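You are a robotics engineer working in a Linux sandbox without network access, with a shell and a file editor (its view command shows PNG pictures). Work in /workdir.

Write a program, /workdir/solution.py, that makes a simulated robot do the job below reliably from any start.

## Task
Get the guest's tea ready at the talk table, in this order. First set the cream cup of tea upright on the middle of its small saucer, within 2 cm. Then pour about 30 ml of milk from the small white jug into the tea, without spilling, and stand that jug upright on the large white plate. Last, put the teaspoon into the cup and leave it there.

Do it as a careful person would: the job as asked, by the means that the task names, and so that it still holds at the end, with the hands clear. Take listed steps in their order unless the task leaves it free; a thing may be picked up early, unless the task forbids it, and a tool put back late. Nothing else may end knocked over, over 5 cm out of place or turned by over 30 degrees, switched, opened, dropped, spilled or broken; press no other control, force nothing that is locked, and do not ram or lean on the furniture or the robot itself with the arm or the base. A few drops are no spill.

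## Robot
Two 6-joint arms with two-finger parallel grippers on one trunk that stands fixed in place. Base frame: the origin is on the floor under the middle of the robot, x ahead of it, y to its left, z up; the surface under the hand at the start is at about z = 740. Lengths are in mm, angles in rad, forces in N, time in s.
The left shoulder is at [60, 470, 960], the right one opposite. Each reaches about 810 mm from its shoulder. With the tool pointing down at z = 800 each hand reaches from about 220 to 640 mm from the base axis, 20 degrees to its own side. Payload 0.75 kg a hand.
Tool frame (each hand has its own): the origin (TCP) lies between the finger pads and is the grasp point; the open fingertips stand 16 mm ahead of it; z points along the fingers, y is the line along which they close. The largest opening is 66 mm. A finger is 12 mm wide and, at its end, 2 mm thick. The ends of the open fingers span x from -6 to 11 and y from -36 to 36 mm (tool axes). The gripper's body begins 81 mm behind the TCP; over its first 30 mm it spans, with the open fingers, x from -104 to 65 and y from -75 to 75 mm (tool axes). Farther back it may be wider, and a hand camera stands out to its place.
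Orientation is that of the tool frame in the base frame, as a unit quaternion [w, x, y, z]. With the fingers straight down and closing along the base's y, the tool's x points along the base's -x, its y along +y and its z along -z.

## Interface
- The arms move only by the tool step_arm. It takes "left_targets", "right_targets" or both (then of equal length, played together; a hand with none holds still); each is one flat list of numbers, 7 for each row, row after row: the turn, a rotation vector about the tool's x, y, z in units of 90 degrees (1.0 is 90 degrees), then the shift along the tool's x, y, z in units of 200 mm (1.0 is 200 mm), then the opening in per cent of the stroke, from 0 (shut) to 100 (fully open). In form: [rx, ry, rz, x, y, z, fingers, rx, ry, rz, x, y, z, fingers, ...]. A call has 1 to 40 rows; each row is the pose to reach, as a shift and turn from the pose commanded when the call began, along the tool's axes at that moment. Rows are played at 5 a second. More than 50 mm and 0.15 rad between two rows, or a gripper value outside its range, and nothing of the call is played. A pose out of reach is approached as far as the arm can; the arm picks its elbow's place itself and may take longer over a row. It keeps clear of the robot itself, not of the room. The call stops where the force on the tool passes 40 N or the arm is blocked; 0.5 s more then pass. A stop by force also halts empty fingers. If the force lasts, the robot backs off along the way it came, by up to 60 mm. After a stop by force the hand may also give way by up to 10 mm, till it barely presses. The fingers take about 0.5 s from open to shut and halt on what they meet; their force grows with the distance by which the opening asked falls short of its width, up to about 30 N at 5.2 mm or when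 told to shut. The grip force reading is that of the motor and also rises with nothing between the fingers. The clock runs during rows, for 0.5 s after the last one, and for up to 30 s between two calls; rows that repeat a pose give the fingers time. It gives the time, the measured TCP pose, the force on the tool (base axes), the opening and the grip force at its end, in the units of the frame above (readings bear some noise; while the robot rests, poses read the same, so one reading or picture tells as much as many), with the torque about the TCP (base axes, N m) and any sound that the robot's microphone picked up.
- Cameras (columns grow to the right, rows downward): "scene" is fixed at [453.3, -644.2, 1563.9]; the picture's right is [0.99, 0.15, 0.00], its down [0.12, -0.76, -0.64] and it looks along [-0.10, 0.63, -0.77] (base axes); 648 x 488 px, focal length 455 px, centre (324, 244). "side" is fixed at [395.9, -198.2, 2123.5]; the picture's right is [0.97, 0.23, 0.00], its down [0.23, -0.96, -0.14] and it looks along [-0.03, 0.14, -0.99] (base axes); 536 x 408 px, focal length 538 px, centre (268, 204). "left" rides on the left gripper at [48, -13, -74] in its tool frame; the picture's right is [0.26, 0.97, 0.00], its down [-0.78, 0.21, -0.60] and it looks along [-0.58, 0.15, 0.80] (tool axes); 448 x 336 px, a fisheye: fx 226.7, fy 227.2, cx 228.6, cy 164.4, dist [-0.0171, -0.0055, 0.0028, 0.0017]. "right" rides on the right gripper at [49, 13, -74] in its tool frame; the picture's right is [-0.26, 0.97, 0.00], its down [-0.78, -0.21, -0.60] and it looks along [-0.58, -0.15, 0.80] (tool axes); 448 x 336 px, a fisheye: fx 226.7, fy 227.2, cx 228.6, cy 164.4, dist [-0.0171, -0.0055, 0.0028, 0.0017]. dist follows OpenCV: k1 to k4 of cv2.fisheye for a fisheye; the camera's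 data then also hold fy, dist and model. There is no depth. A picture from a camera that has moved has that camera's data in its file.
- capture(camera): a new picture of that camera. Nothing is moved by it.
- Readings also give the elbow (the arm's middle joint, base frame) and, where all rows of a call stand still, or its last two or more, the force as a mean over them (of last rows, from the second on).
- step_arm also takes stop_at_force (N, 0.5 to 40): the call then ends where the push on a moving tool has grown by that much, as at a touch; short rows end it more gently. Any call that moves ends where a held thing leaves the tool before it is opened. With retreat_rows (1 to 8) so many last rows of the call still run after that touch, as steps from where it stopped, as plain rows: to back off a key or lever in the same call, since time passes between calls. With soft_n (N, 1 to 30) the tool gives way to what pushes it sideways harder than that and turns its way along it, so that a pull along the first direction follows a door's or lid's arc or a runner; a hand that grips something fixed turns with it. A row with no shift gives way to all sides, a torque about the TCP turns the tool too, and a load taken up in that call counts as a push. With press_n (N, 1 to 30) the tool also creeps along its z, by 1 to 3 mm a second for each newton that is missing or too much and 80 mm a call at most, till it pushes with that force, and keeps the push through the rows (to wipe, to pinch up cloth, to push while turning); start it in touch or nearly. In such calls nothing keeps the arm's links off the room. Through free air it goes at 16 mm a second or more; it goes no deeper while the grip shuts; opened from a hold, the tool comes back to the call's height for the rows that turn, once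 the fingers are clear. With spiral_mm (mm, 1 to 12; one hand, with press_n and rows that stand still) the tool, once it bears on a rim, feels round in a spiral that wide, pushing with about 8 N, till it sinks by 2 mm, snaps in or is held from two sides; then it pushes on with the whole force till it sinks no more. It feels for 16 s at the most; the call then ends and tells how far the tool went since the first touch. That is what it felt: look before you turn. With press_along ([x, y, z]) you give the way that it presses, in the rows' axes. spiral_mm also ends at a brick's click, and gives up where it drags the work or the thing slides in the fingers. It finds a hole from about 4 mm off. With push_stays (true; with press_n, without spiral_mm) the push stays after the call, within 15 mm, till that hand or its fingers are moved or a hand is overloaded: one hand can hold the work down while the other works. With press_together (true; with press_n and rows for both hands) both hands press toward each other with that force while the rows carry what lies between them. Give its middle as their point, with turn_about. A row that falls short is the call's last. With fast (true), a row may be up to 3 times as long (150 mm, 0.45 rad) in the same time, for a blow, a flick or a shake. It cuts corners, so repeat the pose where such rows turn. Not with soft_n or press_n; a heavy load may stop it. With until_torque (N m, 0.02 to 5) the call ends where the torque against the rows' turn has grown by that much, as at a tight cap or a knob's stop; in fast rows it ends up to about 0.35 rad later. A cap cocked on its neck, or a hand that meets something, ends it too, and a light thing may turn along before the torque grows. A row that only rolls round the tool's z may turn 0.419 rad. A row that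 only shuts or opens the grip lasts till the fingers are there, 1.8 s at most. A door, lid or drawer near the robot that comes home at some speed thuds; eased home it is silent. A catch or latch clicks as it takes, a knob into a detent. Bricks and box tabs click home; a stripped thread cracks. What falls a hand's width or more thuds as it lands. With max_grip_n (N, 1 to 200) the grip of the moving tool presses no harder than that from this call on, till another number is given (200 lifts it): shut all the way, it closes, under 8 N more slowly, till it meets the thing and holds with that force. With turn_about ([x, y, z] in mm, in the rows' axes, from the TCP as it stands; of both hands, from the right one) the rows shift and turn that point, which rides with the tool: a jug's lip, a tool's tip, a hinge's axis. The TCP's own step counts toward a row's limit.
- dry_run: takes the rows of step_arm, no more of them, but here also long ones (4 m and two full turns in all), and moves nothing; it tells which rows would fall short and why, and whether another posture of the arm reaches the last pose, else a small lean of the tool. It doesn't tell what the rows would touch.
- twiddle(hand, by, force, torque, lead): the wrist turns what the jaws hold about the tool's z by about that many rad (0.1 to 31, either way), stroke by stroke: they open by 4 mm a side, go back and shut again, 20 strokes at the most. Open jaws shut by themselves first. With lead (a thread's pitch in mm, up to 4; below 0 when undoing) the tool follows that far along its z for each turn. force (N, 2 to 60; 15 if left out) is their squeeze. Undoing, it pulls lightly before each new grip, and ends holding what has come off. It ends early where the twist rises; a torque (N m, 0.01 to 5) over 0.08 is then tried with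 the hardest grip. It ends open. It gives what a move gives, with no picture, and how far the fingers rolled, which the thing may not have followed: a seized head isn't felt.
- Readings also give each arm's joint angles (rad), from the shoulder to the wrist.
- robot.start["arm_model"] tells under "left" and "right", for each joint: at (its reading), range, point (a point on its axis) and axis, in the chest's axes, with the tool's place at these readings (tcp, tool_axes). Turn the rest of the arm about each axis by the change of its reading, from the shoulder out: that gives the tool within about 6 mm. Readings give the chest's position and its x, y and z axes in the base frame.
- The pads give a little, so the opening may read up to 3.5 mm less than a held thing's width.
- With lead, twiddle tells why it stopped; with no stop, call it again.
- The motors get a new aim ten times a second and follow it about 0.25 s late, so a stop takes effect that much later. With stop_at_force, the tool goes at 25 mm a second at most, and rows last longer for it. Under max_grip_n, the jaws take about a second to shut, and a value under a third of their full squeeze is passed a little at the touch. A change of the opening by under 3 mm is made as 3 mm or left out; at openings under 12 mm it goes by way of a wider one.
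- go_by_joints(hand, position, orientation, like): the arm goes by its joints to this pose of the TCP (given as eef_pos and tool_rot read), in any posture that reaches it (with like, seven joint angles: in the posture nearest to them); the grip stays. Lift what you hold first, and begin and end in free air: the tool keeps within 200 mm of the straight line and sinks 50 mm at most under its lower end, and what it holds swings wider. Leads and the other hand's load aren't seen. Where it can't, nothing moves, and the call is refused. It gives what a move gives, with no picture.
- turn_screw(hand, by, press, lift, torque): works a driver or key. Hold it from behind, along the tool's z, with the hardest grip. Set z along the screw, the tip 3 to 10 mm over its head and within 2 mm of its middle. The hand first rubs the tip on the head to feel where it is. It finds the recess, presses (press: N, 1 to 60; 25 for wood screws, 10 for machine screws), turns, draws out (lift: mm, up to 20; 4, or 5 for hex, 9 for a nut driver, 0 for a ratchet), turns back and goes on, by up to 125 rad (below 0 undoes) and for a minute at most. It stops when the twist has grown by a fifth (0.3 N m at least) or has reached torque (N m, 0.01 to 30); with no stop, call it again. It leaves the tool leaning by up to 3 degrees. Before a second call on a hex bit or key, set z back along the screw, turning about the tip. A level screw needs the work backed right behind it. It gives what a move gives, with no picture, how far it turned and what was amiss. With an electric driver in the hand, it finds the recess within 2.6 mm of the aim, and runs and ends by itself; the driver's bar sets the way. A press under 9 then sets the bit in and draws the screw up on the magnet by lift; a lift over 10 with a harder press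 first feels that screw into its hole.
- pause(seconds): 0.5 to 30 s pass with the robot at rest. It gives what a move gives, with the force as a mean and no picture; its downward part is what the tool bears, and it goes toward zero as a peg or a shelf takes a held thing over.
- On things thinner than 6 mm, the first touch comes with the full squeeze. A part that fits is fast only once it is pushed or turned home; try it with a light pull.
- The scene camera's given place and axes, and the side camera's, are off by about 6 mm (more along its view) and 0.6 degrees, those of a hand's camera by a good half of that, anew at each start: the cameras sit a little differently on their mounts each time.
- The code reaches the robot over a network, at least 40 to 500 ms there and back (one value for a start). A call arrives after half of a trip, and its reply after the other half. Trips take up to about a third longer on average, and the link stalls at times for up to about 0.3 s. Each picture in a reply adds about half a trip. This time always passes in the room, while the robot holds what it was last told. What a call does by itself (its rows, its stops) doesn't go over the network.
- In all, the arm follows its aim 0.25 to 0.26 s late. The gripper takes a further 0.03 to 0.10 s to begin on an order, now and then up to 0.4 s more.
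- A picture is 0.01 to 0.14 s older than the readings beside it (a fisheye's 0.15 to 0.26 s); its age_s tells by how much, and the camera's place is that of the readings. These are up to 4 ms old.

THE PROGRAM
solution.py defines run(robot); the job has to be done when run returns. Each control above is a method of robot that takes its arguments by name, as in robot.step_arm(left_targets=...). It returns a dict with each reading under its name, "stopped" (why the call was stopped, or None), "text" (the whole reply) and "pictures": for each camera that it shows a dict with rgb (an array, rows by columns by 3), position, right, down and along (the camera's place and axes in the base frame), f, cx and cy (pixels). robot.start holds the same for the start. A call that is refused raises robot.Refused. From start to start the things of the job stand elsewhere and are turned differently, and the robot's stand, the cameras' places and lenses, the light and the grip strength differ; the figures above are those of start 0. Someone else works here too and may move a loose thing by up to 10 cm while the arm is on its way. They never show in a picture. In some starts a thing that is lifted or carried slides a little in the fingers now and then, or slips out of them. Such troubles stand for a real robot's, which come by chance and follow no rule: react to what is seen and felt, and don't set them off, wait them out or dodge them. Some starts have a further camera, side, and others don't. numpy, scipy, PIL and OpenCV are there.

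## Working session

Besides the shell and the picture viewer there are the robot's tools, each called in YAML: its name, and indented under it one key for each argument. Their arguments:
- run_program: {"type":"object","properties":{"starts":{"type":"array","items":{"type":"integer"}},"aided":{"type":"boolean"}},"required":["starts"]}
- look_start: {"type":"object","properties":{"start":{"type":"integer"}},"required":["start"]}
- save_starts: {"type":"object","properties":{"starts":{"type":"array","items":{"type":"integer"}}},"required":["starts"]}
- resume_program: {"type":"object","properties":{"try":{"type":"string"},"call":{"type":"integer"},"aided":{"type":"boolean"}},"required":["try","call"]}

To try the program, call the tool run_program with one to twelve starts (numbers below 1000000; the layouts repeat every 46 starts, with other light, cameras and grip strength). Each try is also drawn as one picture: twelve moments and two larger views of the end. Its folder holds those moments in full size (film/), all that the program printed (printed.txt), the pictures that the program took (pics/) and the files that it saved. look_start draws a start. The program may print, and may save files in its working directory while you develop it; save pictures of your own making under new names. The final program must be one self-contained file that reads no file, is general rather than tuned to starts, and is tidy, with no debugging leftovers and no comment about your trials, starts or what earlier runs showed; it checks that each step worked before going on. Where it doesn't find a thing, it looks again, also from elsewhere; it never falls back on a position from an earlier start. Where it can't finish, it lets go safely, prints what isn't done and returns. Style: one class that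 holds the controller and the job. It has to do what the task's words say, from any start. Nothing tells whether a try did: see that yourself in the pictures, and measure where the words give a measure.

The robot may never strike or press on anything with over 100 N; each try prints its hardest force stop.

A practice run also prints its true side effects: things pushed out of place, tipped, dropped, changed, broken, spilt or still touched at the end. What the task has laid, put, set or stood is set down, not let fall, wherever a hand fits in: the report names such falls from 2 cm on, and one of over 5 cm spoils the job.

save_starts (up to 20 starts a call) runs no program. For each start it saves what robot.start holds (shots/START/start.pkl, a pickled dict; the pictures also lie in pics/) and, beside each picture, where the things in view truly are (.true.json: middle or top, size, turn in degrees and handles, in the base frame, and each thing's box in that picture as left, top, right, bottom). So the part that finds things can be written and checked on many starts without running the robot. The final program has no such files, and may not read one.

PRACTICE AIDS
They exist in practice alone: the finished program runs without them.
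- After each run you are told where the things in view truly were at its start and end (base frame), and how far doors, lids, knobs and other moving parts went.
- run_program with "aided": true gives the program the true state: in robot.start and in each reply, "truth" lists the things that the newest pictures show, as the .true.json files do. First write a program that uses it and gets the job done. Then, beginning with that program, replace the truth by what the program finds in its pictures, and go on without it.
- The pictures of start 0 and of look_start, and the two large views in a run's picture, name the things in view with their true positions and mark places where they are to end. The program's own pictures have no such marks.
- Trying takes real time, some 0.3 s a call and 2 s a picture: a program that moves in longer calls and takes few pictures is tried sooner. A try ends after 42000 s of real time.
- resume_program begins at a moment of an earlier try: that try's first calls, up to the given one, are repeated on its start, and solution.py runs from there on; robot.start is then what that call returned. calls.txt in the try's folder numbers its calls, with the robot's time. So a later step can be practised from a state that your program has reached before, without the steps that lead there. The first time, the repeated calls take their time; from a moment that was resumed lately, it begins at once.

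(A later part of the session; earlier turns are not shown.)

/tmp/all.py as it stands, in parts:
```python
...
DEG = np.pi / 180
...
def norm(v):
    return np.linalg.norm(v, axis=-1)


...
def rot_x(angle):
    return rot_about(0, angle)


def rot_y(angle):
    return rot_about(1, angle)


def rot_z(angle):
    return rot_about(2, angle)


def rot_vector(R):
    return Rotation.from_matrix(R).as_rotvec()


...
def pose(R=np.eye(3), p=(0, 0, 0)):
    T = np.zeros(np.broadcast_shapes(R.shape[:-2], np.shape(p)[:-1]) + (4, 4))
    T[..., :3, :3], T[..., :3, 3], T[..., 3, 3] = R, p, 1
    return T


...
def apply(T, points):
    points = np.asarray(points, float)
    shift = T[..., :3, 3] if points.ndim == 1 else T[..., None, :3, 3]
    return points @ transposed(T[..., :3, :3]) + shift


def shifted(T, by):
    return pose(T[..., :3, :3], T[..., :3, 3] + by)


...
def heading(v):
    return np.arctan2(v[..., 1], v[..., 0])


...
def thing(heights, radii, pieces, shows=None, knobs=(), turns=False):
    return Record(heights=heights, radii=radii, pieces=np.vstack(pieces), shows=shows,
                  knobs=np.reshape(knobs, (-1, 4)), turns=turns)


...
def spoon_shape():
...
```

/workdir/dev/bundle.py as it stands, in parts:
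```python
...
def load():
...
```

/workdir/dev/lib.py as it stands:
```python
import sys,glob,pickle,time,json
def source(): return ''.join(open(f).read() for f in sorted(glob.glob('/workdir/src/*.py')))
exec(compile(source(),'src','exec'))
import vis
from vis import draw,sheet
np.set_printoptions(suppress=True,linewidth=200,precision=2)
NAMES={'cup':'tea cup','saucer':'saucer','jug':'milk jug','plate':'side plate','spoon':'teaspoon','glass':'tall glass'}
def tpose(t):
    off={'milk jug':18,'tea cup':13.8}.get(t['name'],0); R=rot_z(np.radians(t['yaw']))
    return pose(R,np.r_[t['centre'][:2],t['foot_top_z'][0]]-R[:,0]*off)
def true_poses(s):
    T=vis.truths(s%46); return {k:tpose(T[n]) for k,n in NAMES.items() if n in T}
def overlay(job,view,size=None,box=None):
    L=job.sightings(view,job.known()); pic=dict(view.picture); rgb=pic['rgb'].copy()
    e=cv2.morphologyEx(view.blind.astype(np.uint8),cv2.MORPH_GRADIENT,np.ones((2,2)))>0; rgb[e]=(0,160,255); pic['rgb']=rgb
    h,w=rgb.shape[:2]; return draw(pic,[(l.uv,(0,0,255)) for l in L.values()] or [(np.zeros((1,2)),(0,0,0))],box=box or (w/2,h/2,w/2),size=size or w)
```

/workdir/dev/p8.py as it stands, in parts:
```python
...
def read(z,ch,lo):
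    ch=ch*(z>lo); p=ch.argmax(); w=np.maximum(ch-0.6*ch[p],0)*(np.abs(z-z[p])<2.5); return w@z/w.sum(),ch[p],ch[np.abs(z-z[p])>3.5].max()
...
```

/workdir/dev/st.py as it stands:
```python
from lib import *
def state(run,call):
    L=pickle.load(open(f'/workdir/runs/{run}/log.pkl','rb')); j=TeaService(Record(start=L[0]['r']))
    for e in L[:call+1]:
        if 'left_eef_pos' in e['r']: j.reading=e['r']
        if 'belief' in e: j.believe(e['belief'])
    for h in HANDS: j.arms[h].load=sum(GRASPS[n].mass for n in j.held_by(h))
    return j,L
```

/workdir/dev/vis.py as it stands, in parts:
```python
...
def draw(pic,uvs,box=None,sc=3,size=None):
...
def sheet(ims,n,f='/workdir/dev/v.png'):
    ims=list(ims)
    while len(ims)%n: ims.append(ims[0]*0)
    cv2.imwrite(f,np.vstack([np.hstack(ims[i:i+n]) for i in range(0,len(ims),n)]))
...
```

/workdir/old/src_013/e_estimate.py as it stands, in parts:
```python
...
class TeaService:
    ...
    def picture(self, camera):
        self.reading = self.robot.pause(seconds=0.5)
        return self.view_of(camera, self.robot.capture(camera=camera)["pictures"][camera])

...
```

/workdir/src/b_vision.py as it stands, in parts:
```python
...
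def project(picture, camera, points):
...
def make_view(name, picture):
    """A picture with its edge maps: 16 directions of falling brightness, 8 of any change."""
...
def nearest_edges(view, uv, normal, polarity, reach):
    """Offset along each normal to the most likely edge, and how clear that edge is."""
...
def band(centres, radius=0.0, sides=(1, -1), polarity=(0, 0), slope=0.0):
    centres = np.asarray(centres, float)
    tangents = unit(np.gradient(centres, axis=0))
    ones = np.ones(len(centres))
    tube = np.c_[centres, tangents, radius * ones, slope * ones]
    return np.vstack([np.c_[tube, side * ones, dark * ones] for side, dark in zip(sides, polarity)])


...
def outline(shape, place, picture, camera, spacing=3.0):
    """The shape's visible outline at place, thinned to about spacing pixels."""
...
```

```bash
cd /workdir; export OMP_NUM_THREADS=1; awk '$1>=100 && $1<200' runs/035_start95/trace.txt | cut -c1-200; cat > dev/q2.py <<'EOF'
from lib import *
import sys
run,a,b,hand=sys.argv[1],int(sys.argv[2]),int(sys.argv[3]),sys.argv[4]
L=pickle.load(open(f'/workdir/runs/{run}/log.pkl','rb'))
for i in range(a,b):
    e=L[i]; r=e['r']
    t=[t for t in r.get('truth') or [] if t['name']=='milk jug']
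    if 'left_eef_pos' in r:
        w,x,y,z=r[hand+'_tool_rot']; R=Rotation.from_quat([x,y,z,w]).as_matrix()
        if i==a or 'R0' not in globals(): R0=R
        print(i,e['call'],len(e['args'].get(hand+'_targets',[]))//7,r['time_s'],r[hand+'_eef_pos'],f"{norm(rot_vector(R@R0.T))/DEG:.1f}",r[hand+'_grip_width'],r[hand+'_finger_force'],(t[0]['centre'],t[0]['tilt']) if t else '')
    else: print(i,e['call'],e['args'],(t[0]['centre'],t[0]['tilt']) if t else '')
EOF
cd dev; python3 q2.py 035_start95 134 172 right
```

```text
100 side check_hold cup62 sau21 jug64 pla82 spo59 gla70 | jug [ 578.5 -295.1  810.2] y17 t1.2 | d[2.5 1.9 0.2] y16 t2 
100 CARRY jug [ 467.  -131.1  767.5] risk36
104 right check_hold cup59 sau61 jug54 gla47 | jug [ 541.7 -233.6  808.8] y5 t1.3 | d[ 1.7  2.4 -0.2] y4 t2 w4.6
106 scene check_hold cup73 sau56 jug62 pla78 spo76 gla79 | jug [ 540.6 -234.5  808.6] y5 t1.5 | d[ 1.6  1.5 -0.4] y4 t2 
108 side check_hold cup62 sau21 jug56 pla81 spo60 gla70 | jug [ 540.5 -234.5  808.6] y5 t1.5 | d[ 1.5  1.5 -0.4] y4 t2 
112 right check_hold cup61 sau55 jug51 gla13 | jug [ 514.8 -184.7  811.2] y-5 t1.2 | d[1.8 1.3 0.2] y-6 t2 w4.6
114 scene check_hold cup72 sau56 jug55 pla78 spo76 gla80 | jug [ 514.4 -185.2  811.6] y-5 t1.3 | d[1.4 0.8 0.6] y-6 t2 
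116 side check_hold cup62 sau21 jug54 pla75 spo60 gla70 | jug [ 514.7 -185.6  811.6] y-5 t1.3 | d[1.7 0.4 0.6] y-6 t2 
120 right check_hold cup62 sau50 jug51 pla75 gla12 | jug [ 484.1 -132.9  819.1] y-15 t0.8 | d[1.1 2.1 0.1] y-16 t1 w4.6
122 scene check_hold cup73 sau55 jug62 pla86 spo75 gla78 | jug [ 483.8 -133.6  819.3] y-16 t0.8 | d[0.8 1.4 0.3] y-16 t1 
124 side check_hold cup63 sau21 jug45 pla74 spo60 gla71 | jug [ 483.8 -133.6  819.3] y-16 t0.8 | d[0.8 1.4 0.3] y-16 t1 
133 right check_hold cup43 jug53 gla42 | jug [588.9 -35.4 859.7] y-15 t34.1 | d[ 1.9  1.6 -1.3] y-15 t34 w4.6
137 left pour_watched cup60 sau43 jug61 pla73 spo53 gla39 | jug [588.6 -35.3 861. ] y-15 t34.1 | d[1.6 1.7 0. ] y-15 t34 w65.9
137 TEA 44.68 ml0.0 tilt34.1 far250 el44 t310.9
146 right check_hold cup25 jug55 gla45 | jug [583.7 -32.2 865.9] y-14 t40.6 | d[ 1.7  1.8 -0.1] y-15 t42 w4.5
148 left measure cup60 sau49 jug59 pla80 spo61 gla41 | jug [582.  -31.  865.8] y-14 t40.9 | d[ 0.   3.  -0.2] y-15 t42 w65.9
148 TEA 44.45 ml-1.1 tilt40.9 far248 el43 t335.0
155 right check_hold cup24 jug49 gla46 | jug [583.2 -33.8 863.8] y-14 t44.7 | d[ 1.2  2.2 -0.2] y-16 t46 w4.5
157 left measure cup60 sau48 jug61 pla76 spo51 gla46 | jug [582.7 -33.  863.9] y-15 t44.8 | d[ 0.7  3.  -0.1] y-16 t46 w65.9
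157 TEA 44.86 ml0.8 tilt44.8 far247 el43 t354.1
164 right check_hold cup24 jug47 gla48 | jug [584.9 -33.  871.8] y-15 t52.4 | d[ 0.9  2.  -0.2] y-17 t54 w4.0
166 left measure cup57 sau52 jug51 pla72 spo52 gla47 | jug [584.8 -32.2 872.8] y-16 t52.6 | d[ 0.8  2.8 -0.2] y-18 t54 w65.9
166 TEA 53.43 ml41.1 tilt52.6 far246 el43 t372.7
180 right check_hold cup59 sau60 jug51 pla74 gla9 | jug [ 487.7 -135.   821.3] y-16 t3.8 | d[0.7 2.  0.3] y-16 t4 w3.8
182 scene confirm cup51 sau55 jug65 pla84 spo75 gla78 | jug [ 487.5 -135.   820.8] y-16 t3.8 | d[ 0.5  2.  -0.2] y-16 t4 
182 FOUND ['scene'] [0.67] cup [509.6 -16.6 781.6] y-38 t0.2 | d[-0.4  2.4 -0.4] y-38 t0
182 CARRY jug [ 339.4 -230.2  775.2] risk0
186 right check_hold cup62 sau25 jug55 pla67 spo48 gla48 | jug [ 424.  -180.7  828.9] y-15 t2.0 | d[ 1.   3.3 -0.1] y-16 t2 w3.8
188 scene check_hold cup66 sau55 jug58 pla82 spo75 gla80 | jug [ 424.5 -180.4  829.5] y-16 t2.0 | d[1.5 2.6 0.5] y-16 t2 
190 side check_hold cup64 sau21 jug37 pla68 spo60 gla71 | jug [ 424.5 -180.5  829.5] y-16 t2.0 | d[1.5 2.5 0.5] y-16 t2 
194 right check_hold cup54 sau44 jug52 pla58 spo60 | jug [ 356.  -234.2  826. ] y-15 t0.4 | d[ 1.   1.8 -0. ] y-15 t0 w3.8
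196 scene check_hold cup67 sau55 jug66 pla81 spo76 gla80 | jug [ 356.7 -233.7  826.5] y-15 t0.4 | d[1.7 2.3 0.5] y-15 t0 
198 side check_hold cup62 sau21 jug57 pla80 spo60 gla71 | jug [ 356.7 -233.7  826.5] y-15 t0.4 | d[1.7 2.3 0.5] y-15 t0 
134 step_arm 0 303.7 [554.7, -42.3, 900.5] 0.0 4.6 33.6 ([587.0, -37.0, 861.0], 34)
135 step_arm 0 308.7 [554.7, -42.2, 900.6] 0.1 4.6 32.6 ([587.0, -37.0, 861.0], 34)
136 pause 0 310.9 [554.7, -42.1, 900.6] 0.1 4.6 33.0 ([587.0, -37.0, 861.0], 34)
137 capture {'camera': 'left'} ([587.0, -37.0, 861.0], 34)
138 step_arm 12 314.4 [552.2, -35.4, 915.4] 5.1 4.6 33.3 ([588.0, -32.0, 878.0], 39)
139 step_arm 15 318.1 [544.9, -33.7, 904.7] 9.7 4.6 33.0 ([584.0, -32.0, 869.0], 43)
140 step_arm 14 321.6 [538.1, -33.3, 902.7] 15.3 4.5 32.8 ([580.0, -34.0, 869.0], 49)
141 step_arm 2 322.6 [537.5, -33.7, 901.4] 14.9 4.5 32.7 ([579.0, -34.0, 868.0], 49)
142 pause 0 325.3 [537.4, -33.7, 901.2] 14.7 4.5 33.3 ([579.0, -34.0, 868.0], 49)
143 step_arm 16 329.1 [545.2, -36.2, 903.5] 8.5 4.5 33.1 ([583.0, -34.0, 867.0], 42)
144 step_arm 2 330.3 [544.1, -36.3, 902.1] 7.9 4.5 32.7 ([582.0, -34.0, 865.0], 42)
145 pause 0 331.4 [544.1, -36.2, 902.2] 8.0 4.5 32.6 ([582.0, -34.0, 866.0], 42)
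146 capture {'camera': 'right'} ([582.0, -34.0, 866.0], 42)
147 pause 0 335.0 [544.2, -36.0, 902.4] 8.0 4.5 32.9 ([582.0, -34.0, 866.0], 42)
148 capture {'camera': 'left'} ([582.0, -34.0, 866.0], 42)
149 step_arm 25 341.1 [538.2, -34.6, 900.6] 19.3 4.5 33.3 ([582.0, -37.0, 870.0], 53)
150 step_arm 2 342.3 [537.8, -35.2, 899.2] 19.0 4.5 32.9 ([582.0, -37.0, 868.0], 53)
151 pause 0 345.0 [537.9, -35.1, 899.1] 18.8 4.5 32.8 ([582.0, -37.0, 868.0], 53)
152 step_arm 14 348.4 [543.1, -36.5, 900.0] 12.6 4.5 32.6 ([583.0, -36.0, 866.0], 46)
153 step_arm 2 349.5 [542.1, -37.1, 898.5] 11.8 4.5 33.2 ([582.0, -36.0, 863.0], 46)
154 pause 0 350.6 [542.2, -36.9, 898.7] 11.8 4.5 33.0 ([582.0, -36.0, 864.0], 46)
155 capture {'camera': 'right'} ([582.0, -36.0, 864.0], 46)
156 pause 0 354.1 [542.5, -36.4, 898.9] 11.8 4.5 32.6 ([582.0, -36.0, 864.0], 46)
157 capture {'camera': 'left'} ([582.0, -36.0, 864.0], 46)
158 step_arm 23 359.8 [533.5, -32.1, 898.3] 24.0 4.0 33.2 ([581.0, -35.0, 872.0], 61)
159 step_arm 2 360.9 [532.9, -32.8, 896.5] 23.3 4.0 32.8 ([581.0, -36.0, 870.0], 61)
160 pause 0 363.5 [533.6, -31.9, 897.4] 23.3 4.0 33.2 ([581.0, -35.0, 871.0], 61)
161 step_arm 14 367.0 [540.0, -34.6, 903.0] 17.1 4.0 32.8 ([585.0, -35.0, 873.0], 54)
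162 step_arm 2 368.1 [539.8, -34.9, 902.1] 16.6 4.0 33.0 ([584.0, -36.0, 872.0], 54)
163 pause 0 369.2 [539.9, -34.7, 902.3] 16.6 4.0 33.0 ([584.0, -35.0, 872.0], 54)
164 capture {'camera': 'right'} ([584.0, -35.0, 872.0], 54)
165 pause 0 372.7 [539.9, -34.4, 902.8] 16.6 4.0 33.1 ([584.0, -35.0, 873.0], 54)
166 capture {'camera': 'left'} ([584.0, -35.0, 873.0], 54)
167 step_arm 25 378.8 [549.1, -41.6, 905.6] 6.0 4.0 32.9 ([587.0, -39.0, 870.0], 43)
168 step_arm 11 381.7 [554.1, -41.8, 915.8] 2.7 4.0 32.9 ([591.0, -37.0, 878.0], 40)
169 step_arm 7 383.7 [555.4, -45.4, 897.0] 2.4 4.0 33.4 ([589.0, -40.0, 858.0], 36)
170 step_arm 2 385.0 [554.2, -45.2, 895.4] 2.8 4.0 33.0 ([588.0, -40.0, 857.0], 36)
171 step_arm 0 389.8 [554.7, -45.0, 896.4] 2.7 4.0 32.8 ([588.0, -39.0, 857.0], 36)
```

```bash
cd /workdir/dev; export OMP_NUM_THREADS=1; cat > q3.py <<'EOF'
from lib import *
import sys,glob
for run in sorted(sum([glob.glob(f'/workdir/runs/{p}*') for p in sys.argv[1:]],[])):
    tr=open(run+'/trace.txt').read().split('\n')
    teas=[(int(l.split()[0]),float(l.split()[3][2:])) for l in tr if ' TEA ' in l]
    if len(teas)<2: continue
    pk=[l for l in tr if 'PICK jug' in l and int(l.split()[0])<teas[-1][0]][-1].split(); hand=pk[3]
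    L=pickle.load(open(run+'/log.pkl','rb')); out=[]; prev=None
    for (a,_),(b,ml) in zip(teas,teas[1:]):
        idx=[i for i in range(a,b) if L[i]['call']=='pause' and L[i]['args'].get('seconds')==2]
        if not idx: continue
        r=L[idx[0]]['r']; t=[t for t in r.get('truth') or [] if t['name']=='milk jug']
        w,x,y,z=r[hand+'_tool_rot']; R=Rotation.from_quat([x,y,z,w]).as_matrix()
        dw=r[hand+'_grip_width']-L[a-1]['r'][hand+'_grip_width']
        if t and prev: out.append(f"[{dw:+.1f} p{t[0]['tilt']-prev[1]-norm(rot_vector(R@prev[0].T))/DEG:+.0f} {ml:.0f}]")
        prev=(R,t[0]['tilt']) if t else None
    print(run.split('/')[-1],pk[4],pk[7],'F',round(L[teas[0][0]-1]['r'][hand+'_finger_force']),'w',L[teas[0][0]-1]['r'][hand+'_grip_width'],' '.join(out[:7]))
EOF
python3 q3.py 03
```

```text
030_start11 sector52 xz-0.3 F 33 w 4.3 [+0.0 p-0 12] [+0.0 p+0 24] [+0.0 p-1 27]
030_start13 sector28 xz-0.6 F 25 w 4.9 [+0.0 p-1 7] [+0.0 p-0 20] [+0.0 p-2 30]
030_start15 sector27 xz-0.6 F 26 w 4.9 [+0.0 p-0 5] [+0.0 p-1 17] [+0.0 p-1 28]
030_start2 sector32 xz-0.3 F 34 w 4.0 [+0.0 p-1 -1] [+0.0 p+0 11] [+0.0 p+0 23] [+0.0 p-0 28]
030_start5 sector39 xz-0.5 F 33 w 4.9 [+0.0 p+0 -1] [+0.0 p+1 13] [+0.0 p-0 23] [+0.0 p-0 32]
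031_start63 sector-46 xz-0.2 F 33 w 4.4 [-0.3 p-1 1] [+0.0 p-0 0] [+0.0 p+1 19] [+0.0 p-1 28]
031_start64 sector52 xz-0.6 F 33 w 5.2 [+0.0 p-1 -1] [-0.2 p+0 -1] [+0.0 p-0 17] [+0.0 p-0 34]
031_start65 sector53 xz-0.6 F 33 w 5.5 [+0.0 p+0 10] [+0.0 p-1 23] [+0.0 p-1 29]
031_start67 sector-29 xz-0.5 F 27 w 5.8 [+0.0 p-1 -1] [+0.0 p-0 -0] [+0.0 p-0 9] [+0.0 p-3 30]
031_start68 sector37 xz-0.6 F 20 w 5.0 [+0.0 p-0 3] [+0.0 p-0 4] [+0.0 p+0 20] [+0.0 p-1 27]
031_start7 sector28 xz-0.6 F 33 w 5.7 [+0.0 p-1 1] [-0.2 p-1 1] [+0.0 p-0 12] [+0.0 p-1 29]
032_start69 sector-36 xz-0.2 F 33 w 4.1 [+0.0 p+0 1] [+0.0 p+0 4] [-0.3 p+1 14] [+0.0 p-1 27] [+0.0 p-1 32]
032_start70 sector-63 xz-0.6 F 33 w 6.4 [+0.0 p-0 -1] [+0.0 p-1 -0] [+0.0 p-0 20] [+0.0 p-0 30]
032_start71 sector-32 xz-0.3 F 33 w 4.6 [+0.0 p-1 -2] [+0.0 p+1 -2] [+0.0 p-1 18] [+0.0 p+0 23] [+0.0 p+0 27] [+0.0 p-0 32]
032_start73 sector39 xz-0.5 F 33 w 5.1 [+0.0 p+1 -4] [+0.0 p-1 -3] [+0.0 p-0 14] [+0.0 p-0 23] [+0.0 p+0 27]
032_start74 sector52 xz-0.3 F 33 w 4.3 [+0.0 p+1 -1] [+0.0 p-0 16] [+0.0 p+0 29]
032_start75 sector-56 xz-0.2 F 33 w 4.6 [+0.0 p+0 -0] [-0.2 p-1 4] [+0.0 p-0 16] [+0.0 p-1 29]
033_start72 sector28 xz-0.6 F 33 w 4.0 [+0.0 p-0 4] [+0.0 p+0 17] [+0.0 p-1 26] [+0.0 p+0 30]
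033_start76 sector-56 xz-0.2 F 33 w 3.9 [+0.0 p-0 1] [+0.0 p+0 12] [+0.0 p-1 24] [+0.0 p-0 30]
033_start77 sector-29 xz-0.5 F 24 w 5.7 [+0.0 p-1 1] [+0.0 p-1 16] [+0.0 p-1 21] [+0.0 p+1 28]
033_start78 sector56 xz-0.2 F 33 w 4.1 [+0.0 p-0 2] [+0.0 p-1 2] [+0.0 p-0 15] [+0.0 p-0 26] [+0.0 p-0 34]
033_start79 sector-29 xz-0.5 F 32 w 5.7 [+0.0 p-2 2] [+0.0 p-0 7] [+0.0 p+0 24] [+0.0 p-1 31]
033_start81 sector-29 xz-0.5 F 21 w 5.5 [-0.3 p-2 1] [+0.0 p-1 0] [+0.0 p+0 13] [-0.2 p-7 16] [+0.0 p-20 15] [+0.0 p-3 15] [-0.3 p-13 18]
034_start104 sector32 xz-0.3 F 30 w 4.5 [+0.0 p-0 1] [+0.0 p-0 2] [+0.0 p-0 6] [+0.0 p+1 23] [+0.0 p-0 28]
034_start64 sector52 xz-0.6 F 33 w 5.3 [+0.0 p-1 2] [-0.1 p-0 0] [+0.0 p+0 13] [+0.0 p-0 23] [-0.2 p-0 31]
034_start72 sector28 xz-0.6 F 33 w 4.3 [+0.0 p-0 -2] [+0.0 p-1 23] [+0.0 p-0 29]
034_start81 sector-29 xz-0.5 F 21 w 5.2 [+0.0 p-1 -2] [+0.0 p-0 -2] [+0.0 p+1 6] [+0.0 p+0 23] [+0.0 p-1 28]
034_start93 sector27 xz-0.6 F 33 w 6.5 [+0.0 p+0 0] [+0.0 p+1 12] [+0.0 p-0 22] [+0.0 p-1 31]
034_start96 sector-29 xz-0.5 F 26 w 5.4 [+0.0 p+0 -2] [-0.1 p-1 14] [+0.0 p+0 25] [+0.0 p-1 29]
035_start100 sector-42 xz-0.3 F 33 w 5.1 [+0.0 p-1 0] [+0.0 p+0 3] [+0.0 p-1 19] [+0.0 p-1 30]
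035_start94 sector42 xz-0.3 F 33 w 4.8 [+0.0 p-0 5] [-0.3 p+1 24] [-0.2 p+0 31]
035_start95 sector-52 xz-0.3 F 33 w 4.6 [+0.0 p-0 1] [-0.5 p+4 41]
035_start97 sector38 xz-0.6 F 33 w 4.8 [+0.0 p+0 -1] [+0.0 p-1 2] [+0.0 p+0 26] [+0.0 p-0 31]
035_start98 sector60 xz-0.0 F 33 w 3.3 [+0.0 p-0 10] [+0.0 p+1 22] [+0.0 p-1 26] [+0.0 p-0 29]
035_start99 sector37 xz-0.6 F 33 w 3.8 [+0.0 p-5 -2] [+0.0 p-1 -2] [-0.9 p-1 -0] [+0.0 p-3 14] [+0.0 p-0 25] [+0.0 p-1 27]
```

```bash
cd /workdir/dev; export OMP_NUM_THREADS=1; cat c2.py; cat lib.py; python3 c2.py 035_start94 "292 318 320 324 334 343 353 382" spoon 70 400 4
```

```text
from lib import *
# c2.py RUN "idx" thing half size cols [raw]: crops about a thing
L=pickle.load(open(glob.glob('/workdir/runs/'+sys.argv[1]+'*')[0]+'/log.pkl','rb')); P=[i for i,e in enumerate(L) if e['call']=='capture']
tags=lambda *t,cam=None:[i for i in P if L[i].get('tag') in t and cam in(None,L[i]['args']['camera'])]
o=[]; half=float(sys.argv[4]); size=int(sys.argv[5])
for i in eval(sys.argv[2]):
    e=L[i]; pic=list(e['r']['pictures'].values())[0]; c=apply(e['poses'][sys.argv[3]],[0,0,{'cup':55,'jug':55}.get(sys.argv[3],5)]); u=project(pic,e['eye'],c); h=half*pic['f']/norm(c-e['eye'][:3,3]); k=size/2/h
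    R=np.eye(2)
    if 'dist' in pic and abs(e['eye'][2,2])<.97: d=unit(project(pic,e['eye'],c+UP)-u); R=np.array([[-d[1],d[0]],[-d[0],-d[1]]])
    M=np.c_[k*R,size/2-k*R@u]; im=cv2.warpAffine(pic['rgb'][:,:,::-1].copy(),M,(size,size),flags=cv2.INTER_CUBIC)
    if len(sys.argv)<8:
        for l in e['lines'].values():
            for x in l@M[:,:2].T+M[:,2]: cv2.circle(im,tuple(np.round(x*16).astype(int).tolist()),18,(0,200,0),-1,cv2.LINE_AA,4)
    cv2.putText(im,f"{i} {e['args']['camera']}",(5,15),0,0.5,(0,0,255),1); o.append(im)
sheet(o,int(sys.argv[6]))
import sys,glob,pickle,time,json
def source(): return ''.join(open(f).read() for f in sorted(glob.glob('/workdir/src/*.py')))
exec(compile(source(),'src','exec'))
import vis
from vis import draw,sheet
np.set_printoptions(suppress=True,linewidth=200,precision=2)
NAMES={'cup':'tea cup','saucer':'saucer','jug':'milk jug','plate':'side plate','spoon':'teaspoon','glass':'tall glass'}
def tpose(t):
    off={'milk jug':18,'tea cup':13.8}.get(t['name'],0); R=rot_z(np.radians(t['yaw']))
    return pose(R,np.r_[t['centre'][:2],t['foot_top_z'][0]]-R[:,0]*off)
def true_poses(s):
    T=vis.truths(s%46); return {k:tpose(T[n]) for k,n in NAMES.items() if n in T}
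def overlay(job,view,size=None,box=None):
    L=job.sightings(view,job.known()); pic=dict(view.picture); rgb=pic['rgb'].copy()
    e=cv2.morphologyEx(view.blind.astype(np.uint8),cv2.MORPH_GRADIENT,np.ones((2,2)))>0; rgb[e]=(0,160,255); pic['rgb']=rgb
    h,w=rgb.shape[:2]; return draw(pic,[(l.uv,(0,0,255)) for l in L.values()] or [(np.zeros((1,2)),(0,0,0))],box=box or (w/2,h/2,w/2),size=size or w)Traceback (most recent call last):
  File "/workdir/dev/c2.py", line 6, in <module>
    for i in eval(sys.argv[2]):
             ~~~~^^^^^^^^^^^^^
  File "<string>", line 1
    292 318 320 324 334 343 353 382
        ^^^
SyntaxError: invalid syntax
```

```bash
cd /workdir/dev; export OMP_NUM_THREADS=1; sed -i 's/e\[.poses.\]\[sys.argv\[3\]\]/e["poses"].get(sys.argv[3],L[eval(sys.argv[2])[0]]["poses"].get(sys.argv[3]))/' c2.py; python3 c2.py 035_start94 "[292,320,324,334,343,353,362,372]" spoon 85 350 4 raw
```

```text
(no output)
```

View /workdir/dev/v.png

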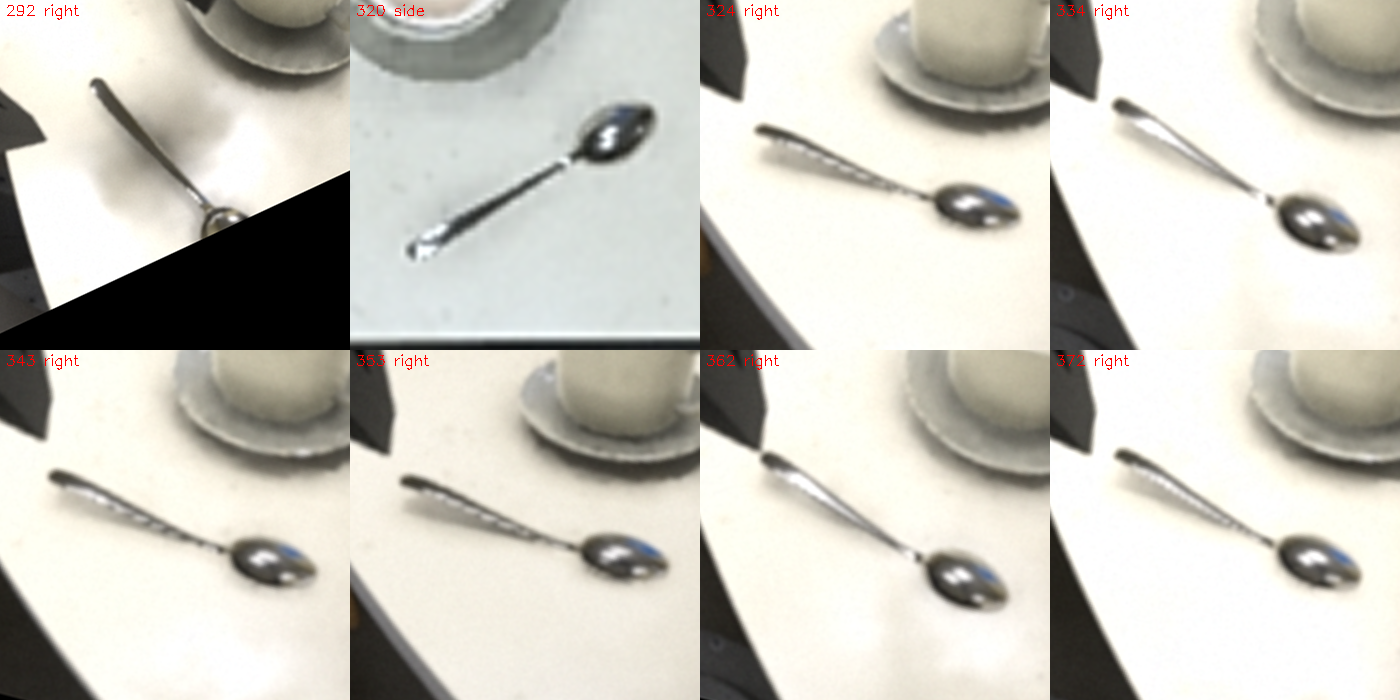

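```bash
cd /workdir/dev; export OMP_NUM_THREADS=1; cat > q4.py <<'EOF'
from st import *
from scipy.optimize import minimize
j,L=state('035_start94',392)
idx=[318,320,324,334,343,353,362,372,382,392]
V=[]
for i in idx:
    e=L[i]; cam=e['args']['camera']; V.append((make_view(cam,e['r']['pictures'][cam]),e['eye']))
sh=spoon_shape()
def P(x): return pose(rot_z(x[3]*DEG)@rot_y(x[4]*DEG)@rot_x(np.pi+x[5]*DEG),x[:3])
def m(x,reach=2.5):
    out=[]
    for v,eye in V:
        l=outline(sh,P(x),v.picture,eye); off,cl=nearest_edges(v,l.uv,l.normal,l.polarity,reach)
        out.append((cl/(1+(2*off/reach)**2)**2).sum()/(len(cl)+6))
    return np.array(out)
x=np.array([333,-25,755,-60,4.5,0.])
print(m(x))
rng=np.random.default_rng(0)
for reach,s in ((5,2),(3.5,1),(2.5,.5),(2,.3)):
    best=m(x,reach).sum()
    for k in range(250):
        y=x+s*rng.standard_normal(6)*[1,1,1,1,1,3]*(rng.random(6)<.5); v=m(y,reach).sum()
        if v>best: best,x=v,y
    print(x,m(x,2))
print(apply(P(x),[[68.4,0,9.6],[26,0,9.6],[18,0,13.5],[0,0,11],[-28,0,5.8],[-50,0,1.6],[-66,0,2.2]])[:,2]-740)
EOF
python3 q4.py; python3 c2.py 035_start95 "[314,322,324,328,338,347]" cup 110 400 3 raw; awk '$1>=326 && $1<360' ../runs/035_start95/trace.txt | grep -v -E 'scene|side' | cut -c1-120
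```

```text
[0.17 0.17 0.19 0.28 0.2  0.19 0.3  0.22 0.09 0.09]
[335.44 -27.9  752.63 -60.84  -1.18   9.4 ] [0.22 0.23 0.33 0.3  0.28 0.33 0.32 0.26 0.13 0.14]
[336.51 -28.85 753.29 -59.45  -1.08   6.97] [0.29 0.22 0.32 0.37 0.33 0.33 0.37 0.31 0.12 0.15]
[336.51 -29.43 753.29 -59.57  -1.08   6.99] [0.31 0.22 0.33 0.33 0.36 0.34 0.34 0.34 0.13 0.15]
[336.51 -29.43 753.29 -59.57  -1.08   6.99] [0.31 0.22 0.33 0.33 0.36 0.34 0.34 0.34 0.13 0.15]
[ 5.06  4.26  0.23  2.37  7.01 10.76  9.86]
326 VANTAGE ('right', array([500.7, -18.3, 742. ]), 0.7853981633974483) True
328 right confirm cup62 sau59 spo7 | spoon [500.7 -18.3 749. ] y104 t0.0 | d[ 16.7   6.7 -53. ] y64 t47 w65.8
328 FORGET spoon [500.7 -18.3 749. ] y104 t0.0 | d[ 16.7   6.7 -53. ] y64 t47
335 VANTAGE ('right', array([ 400., -220.,  740.]), 1.1344640137963142) True
337 right seek cup56 sau45 jug60 pla65 gla29 |  w65.8
343 VANTAGE ('right', array([ 436.8, -276.4,  740. ]), 0.9599310885968813) True
345 right confirm jug71 pla62 spo10 gla27 | spoon [ 436.8 -276.4  747. ] y-95 t0.0 | d[ -47.2 -251.4  -55. ] y64 t47 w65
345 FORGET spoon [ 436.8 -276.4  747. ] y-95 t0.0 | d[ -47.2 -251.4  -55. ] y64 t47
351 VANTAGE ('right', array([ 580., -200.,  740.]), 0.7853981633974483) True
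353 right seek cup67 sau59 gla30 |  w65.8
359 VANTAGE ('left', array([370.,  60., 740.]), 1.1344640137963142) TrueTraceback (most recent call last):
  File "/workdir/dev/c2.py", line 7, in <module>
    e=L[i]; pic=list(e['r']['pictures'].values())[0]; c=apply(e["poses"].get(sys.argv[3],L[eval(sys.argv[2])[0]]["poses"].get(sys.argv[3])),[0,0,{'cup':55,'jug':55}.get(sys.argv[3],5)]); u=project(pic,e['eye'],c); h=half*pic['f']/norm(c-e['eye'][:3,3]); k=size/2/h
                ~~~~~~~~~~~~~~~~~~~~~~~~~~~~~~~~~^^^
IndexError: list index out of range
```

```bash
cd /workdir/dev; export OMP_NUM_THREADS=1; cat > q4.py <<'EOF'
from st import *
j,L=state('035_start94',392)
idx=[318,320,324,334,343,362,382,392]
V=[]
for i in idx:
    e=L[i]; cam=e['args']['camera']; V.append((make_view(cam,e['r']['pictures'][cam]),e['eye']))
sh=spoon_shape()
def P(x): return pose(rot_z(x[3]*DEG)@rot_y(x[4]*DEG)@rot_x(np.pi+x[5]*DEG),x[:3])
def m(x,reach=2.5):
    out=[]
    for v,eye in V:
        l=outline(sh,P(x),v.picture,eye); off,cl=nearest_edges(v,l.uv,l.normal,l.polarity,reach)
        out.append((cl/(1+(2*off/reach)**2)**2).sum()/(len(cl)+6))
    return np.array(out)
rng=np.random.default_rng(0); res=[]
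for z in (753,756):
  for p in (3,7):
    x=np.array([333,-25,z,-60,p,0.])
    for reach,s in ((3.5,1.5),(2.5,.7),(2,.3)):
        best=m(x,reach).sum()
        for k in range(150):
            y=x+s*rng.standard_normal(6)*[1,1,1,1,1,0]*(rng.random(6)<.5); v=m(y,reach).sum()
            if v>best: best,x=v,y
    print(x,m(x,2)); res.append((best,x))
x=max(res,key=lambda r:r[0])[1]
print(apply(P(x),[[68.4,0,9.6],[26,0,9.6],[18,0,13.5],[0,0,11],[-28,0,5.8],[-50,0,1.6],[-66,0,2.2]])[:,2]-740)
o=[]
for v,eye in V:
    l=outline(sh,P(x),v.picture,eye); c=project(v.picture,eye,P(x)[:3,3]); h=85*v.picture['f']/norm(P(x)[:3,3]-eye[:3,3])
    o.append(draw(v.picture,[(l.uv,(0,200,0))],box=(c[0],c[1],h),size=400))
sheet(o,4)
EOF
python3 q4.py
```

```text
[335.48 -25.98 752.34 -59.75   0.12   0.  ] [0.29 0.19 0.31 0.3  0.32 0.35 0.11 0.14]
[337.24 -26.69 750.39 -58.56   1.75   0.  ] [0.3  0.21 0.34 0.34 0.34 0.37 0.11 0.14]
[337.36 -28.65 753.2  -60.05  -2.91   0.  ] [0.26 0.23 0.28 0.36 0.33 0.37 0.19 0.19]
[337.71 -24.12 751.45 -55.28   1.67   0.  ] [0.27 0.25 0.34 0.32 0.33 0.29 0.09 0.12]
[7.08 4.93 0.63 2.21 5.98 9.06 7.65]
```

View /workdir/dev/v.png

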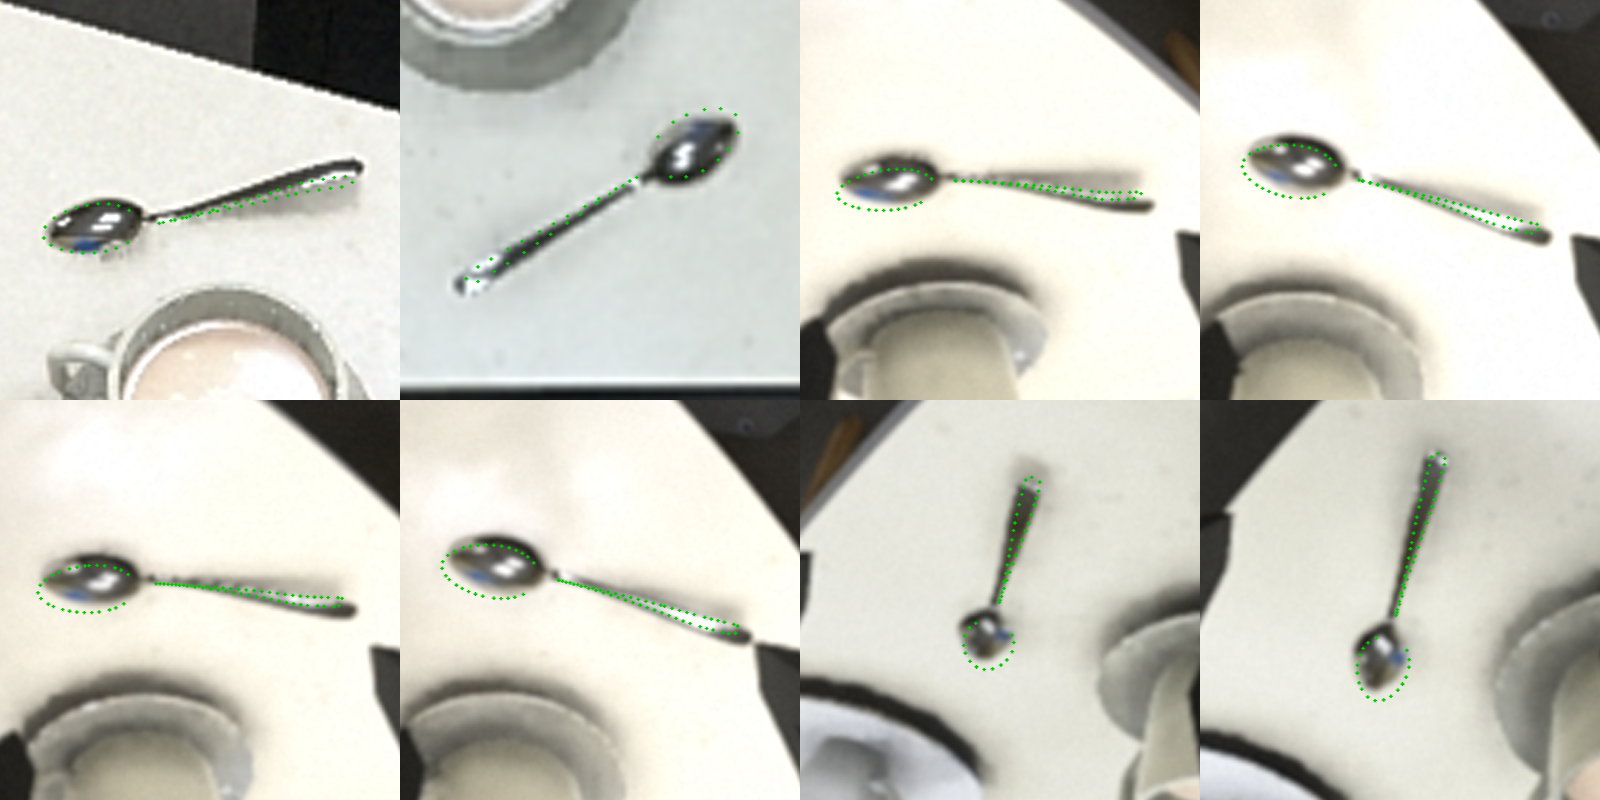

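```bash
cd /workdir/dev; export OMP_NUM_THREADS=1; cat > q5.py <<'EOF'
from st import *
from scipy.optimize import least_squares
j,L=state('035_start94',392)
idx=[318,320,324,334,382,392,343,362]
V=[]
for i in idx:
    e=L[i]; cam=e['args']['camera']; V.append((make_view(cam,e['r']['pictures'][cam]),e['eye']))
c0=np.array([337.24,-26.69,750.39])
lab=np.array([[(362,166),(46,238),(150,218)],[(57,288),(338,122),(240,180)],[(353,206),(38,185),(145,177)],[(351,240),(50,152),(152,175)],[(231,77),(182,260),(197,207)],[(237,55),(172,291),(193,220)]],float)
pts=[]
for k in range(3):
    uv=[]
    for (v,eye),l in zip(V,lab):
        c=project(v.picture,eye,c0); h=85*v.picture['f']/norm(c0-eye[:3,3]); uv.append(c+(l[k]-200)*h/200)
    r=least_squares(lambda p:np.ravel([project(v.picture,eye,p)-u for (v,eye),u in zip(V,uv)]),c0); print(r.x,r.fun.round(1)); pts.append(r.x)
print(norm((pts[0]-pts[1])[:2]),heading(pts[1]-pts[0])/DEG)
def shape(zs,zb,dome):
    a = np.linspace(-155, 155, 70) * DEG
    bowl = np.c_[47.1 + 21.3 * np.cos(a), 12.9 * np.sin(a) * (1 - 0.11 * np.cos(a)), zb[0] + zb[1]*np.cos(a)]
    x = np.linspace(-65, 17, 50)
    width, z = PchipInterpolator([-66, -50, -25, 0, 18], np.c_[[3.5,3.4,2.35,1.2,.9],zs])(x).T
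    a = np.linspace(105, 255, 9) * DEG
    end = np.c_[4 * np.cos(a) - 64, 3.5 * np.sin(a), zs[0] + 0 * a]
    edges = bowl, np.c_[x, width, z][::-1], end, np.c_[x, -width, z]
    return thing([0, 1], [0, 0], [band(edge, 0.8, (1,), (1,)) for edge in edges], turns=True)
def P(x): return pose(rot_z(x[2]*DEG),[x[0],x[1],740])
def m(x,reach=2.5):
    out=[]; sh=shape(x[3:8],x[8:10],0)
    for k,(v,eye) in enumerate(V):
        l=outline(sh,shifted(P(x),x[10+3*k:13+3*k]),v.picture,eye); off,cl=nearest_edges(v,l.uv,l.normal,l.polarity,reach)
        out.append((cl/(1+(2*off/reach)**2)**2).sum()/(len(cl)+6))
    return np.array(out)
f=lambda x,r: m(x,r).sum()-0.02*(x[10:]**2).sum()
rng=np.random.default_rng(0); mid=(pts[0]+pts[1])/2; ze,zt,zn=[p[2]-740 for p in pts]
x=np.r_[mid[:2],heading(pts[1]-pts[0])/DEG,np.interp([-66,-50,-25,0,18],[-66,24],[ze,zn]),(zt+zn)/2,(zt-zn)/2,np.zeros(24)]
print(x[:10],m(x,2))
for reach,s in ((3.5,1),(2.5,.6),(2,.3)):
    best=f(x,reach)
    for k in range(900):
        y=x+s*rng.standard_normal(len(x))*(rng.random(len(x))<.1); v=f(y,reach)
        if v>best: best,x=v,y
    print(x[:10],m(x,2))
o=[]
for k,(v,eye) in enumerate(V):
    l=outline(shape(x[3:8],x[8:10],0),shifted(P(x),x[10+3*k:13+3*k]),v.picture,eye); c=project(v.picture,eye,c0); h=85*v.picture['f']/norm(c0-eye[:3,3])
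    o.append(draw(v.picture,[(l.uv,(0,200,0))],box=(c[0],c[1],h),size=400))
sheet(o,4)
EOF
python3 q5.py
```

```text
[301.14  34.2  752.58] [-0.2  0.3  0.3  0.1  0.2  0.1 -0.1 -0.7 -0.   1.4  0.5 -1.5]
[368.87 -85.26 738.89] [-0.1 -0.  -0.4 -0.1  0.7 -1.1 -0.9  1.3 -0.9 -0.1 -0.1  0.1]
[346.7  -45.57 737.82] [ 0.1  1.   0.8 -0.9  0.9  0.4 -0.3  0.1 -0.7 -0.3 -0.6  0.1]
137.32543201384445 -60.44823462100382
[335.01 -25.53 -60.45  12.58   9.96   5.86   1.75  -1.2   -1.65   0.54] [0.19 0.45 0.21 0.29 0.3  0.27 0.3  0.3 ]
[334.39 -27.1  -61.16  13.2   13.83   9.54   2.07  -0.87  -0.53   0.25] [0.64 0.63 0.51 0.47 0.68 0.59 0.46 0.48]
[334.39 -27.1  -61.16  13.2   14.45  10.26   2.45   0.5   -0.53  -0.19] [0.66 0.62 0.48 0.48 0.66 0.62 0.5  0.49]
[334.39 -26.97 -61.16  13.6   14.06  10.26   2.74   0.5   -0.28  -0.13] [0.66 0.64 0.51 0.48 0.67 0.63 0.54 0.49]
```

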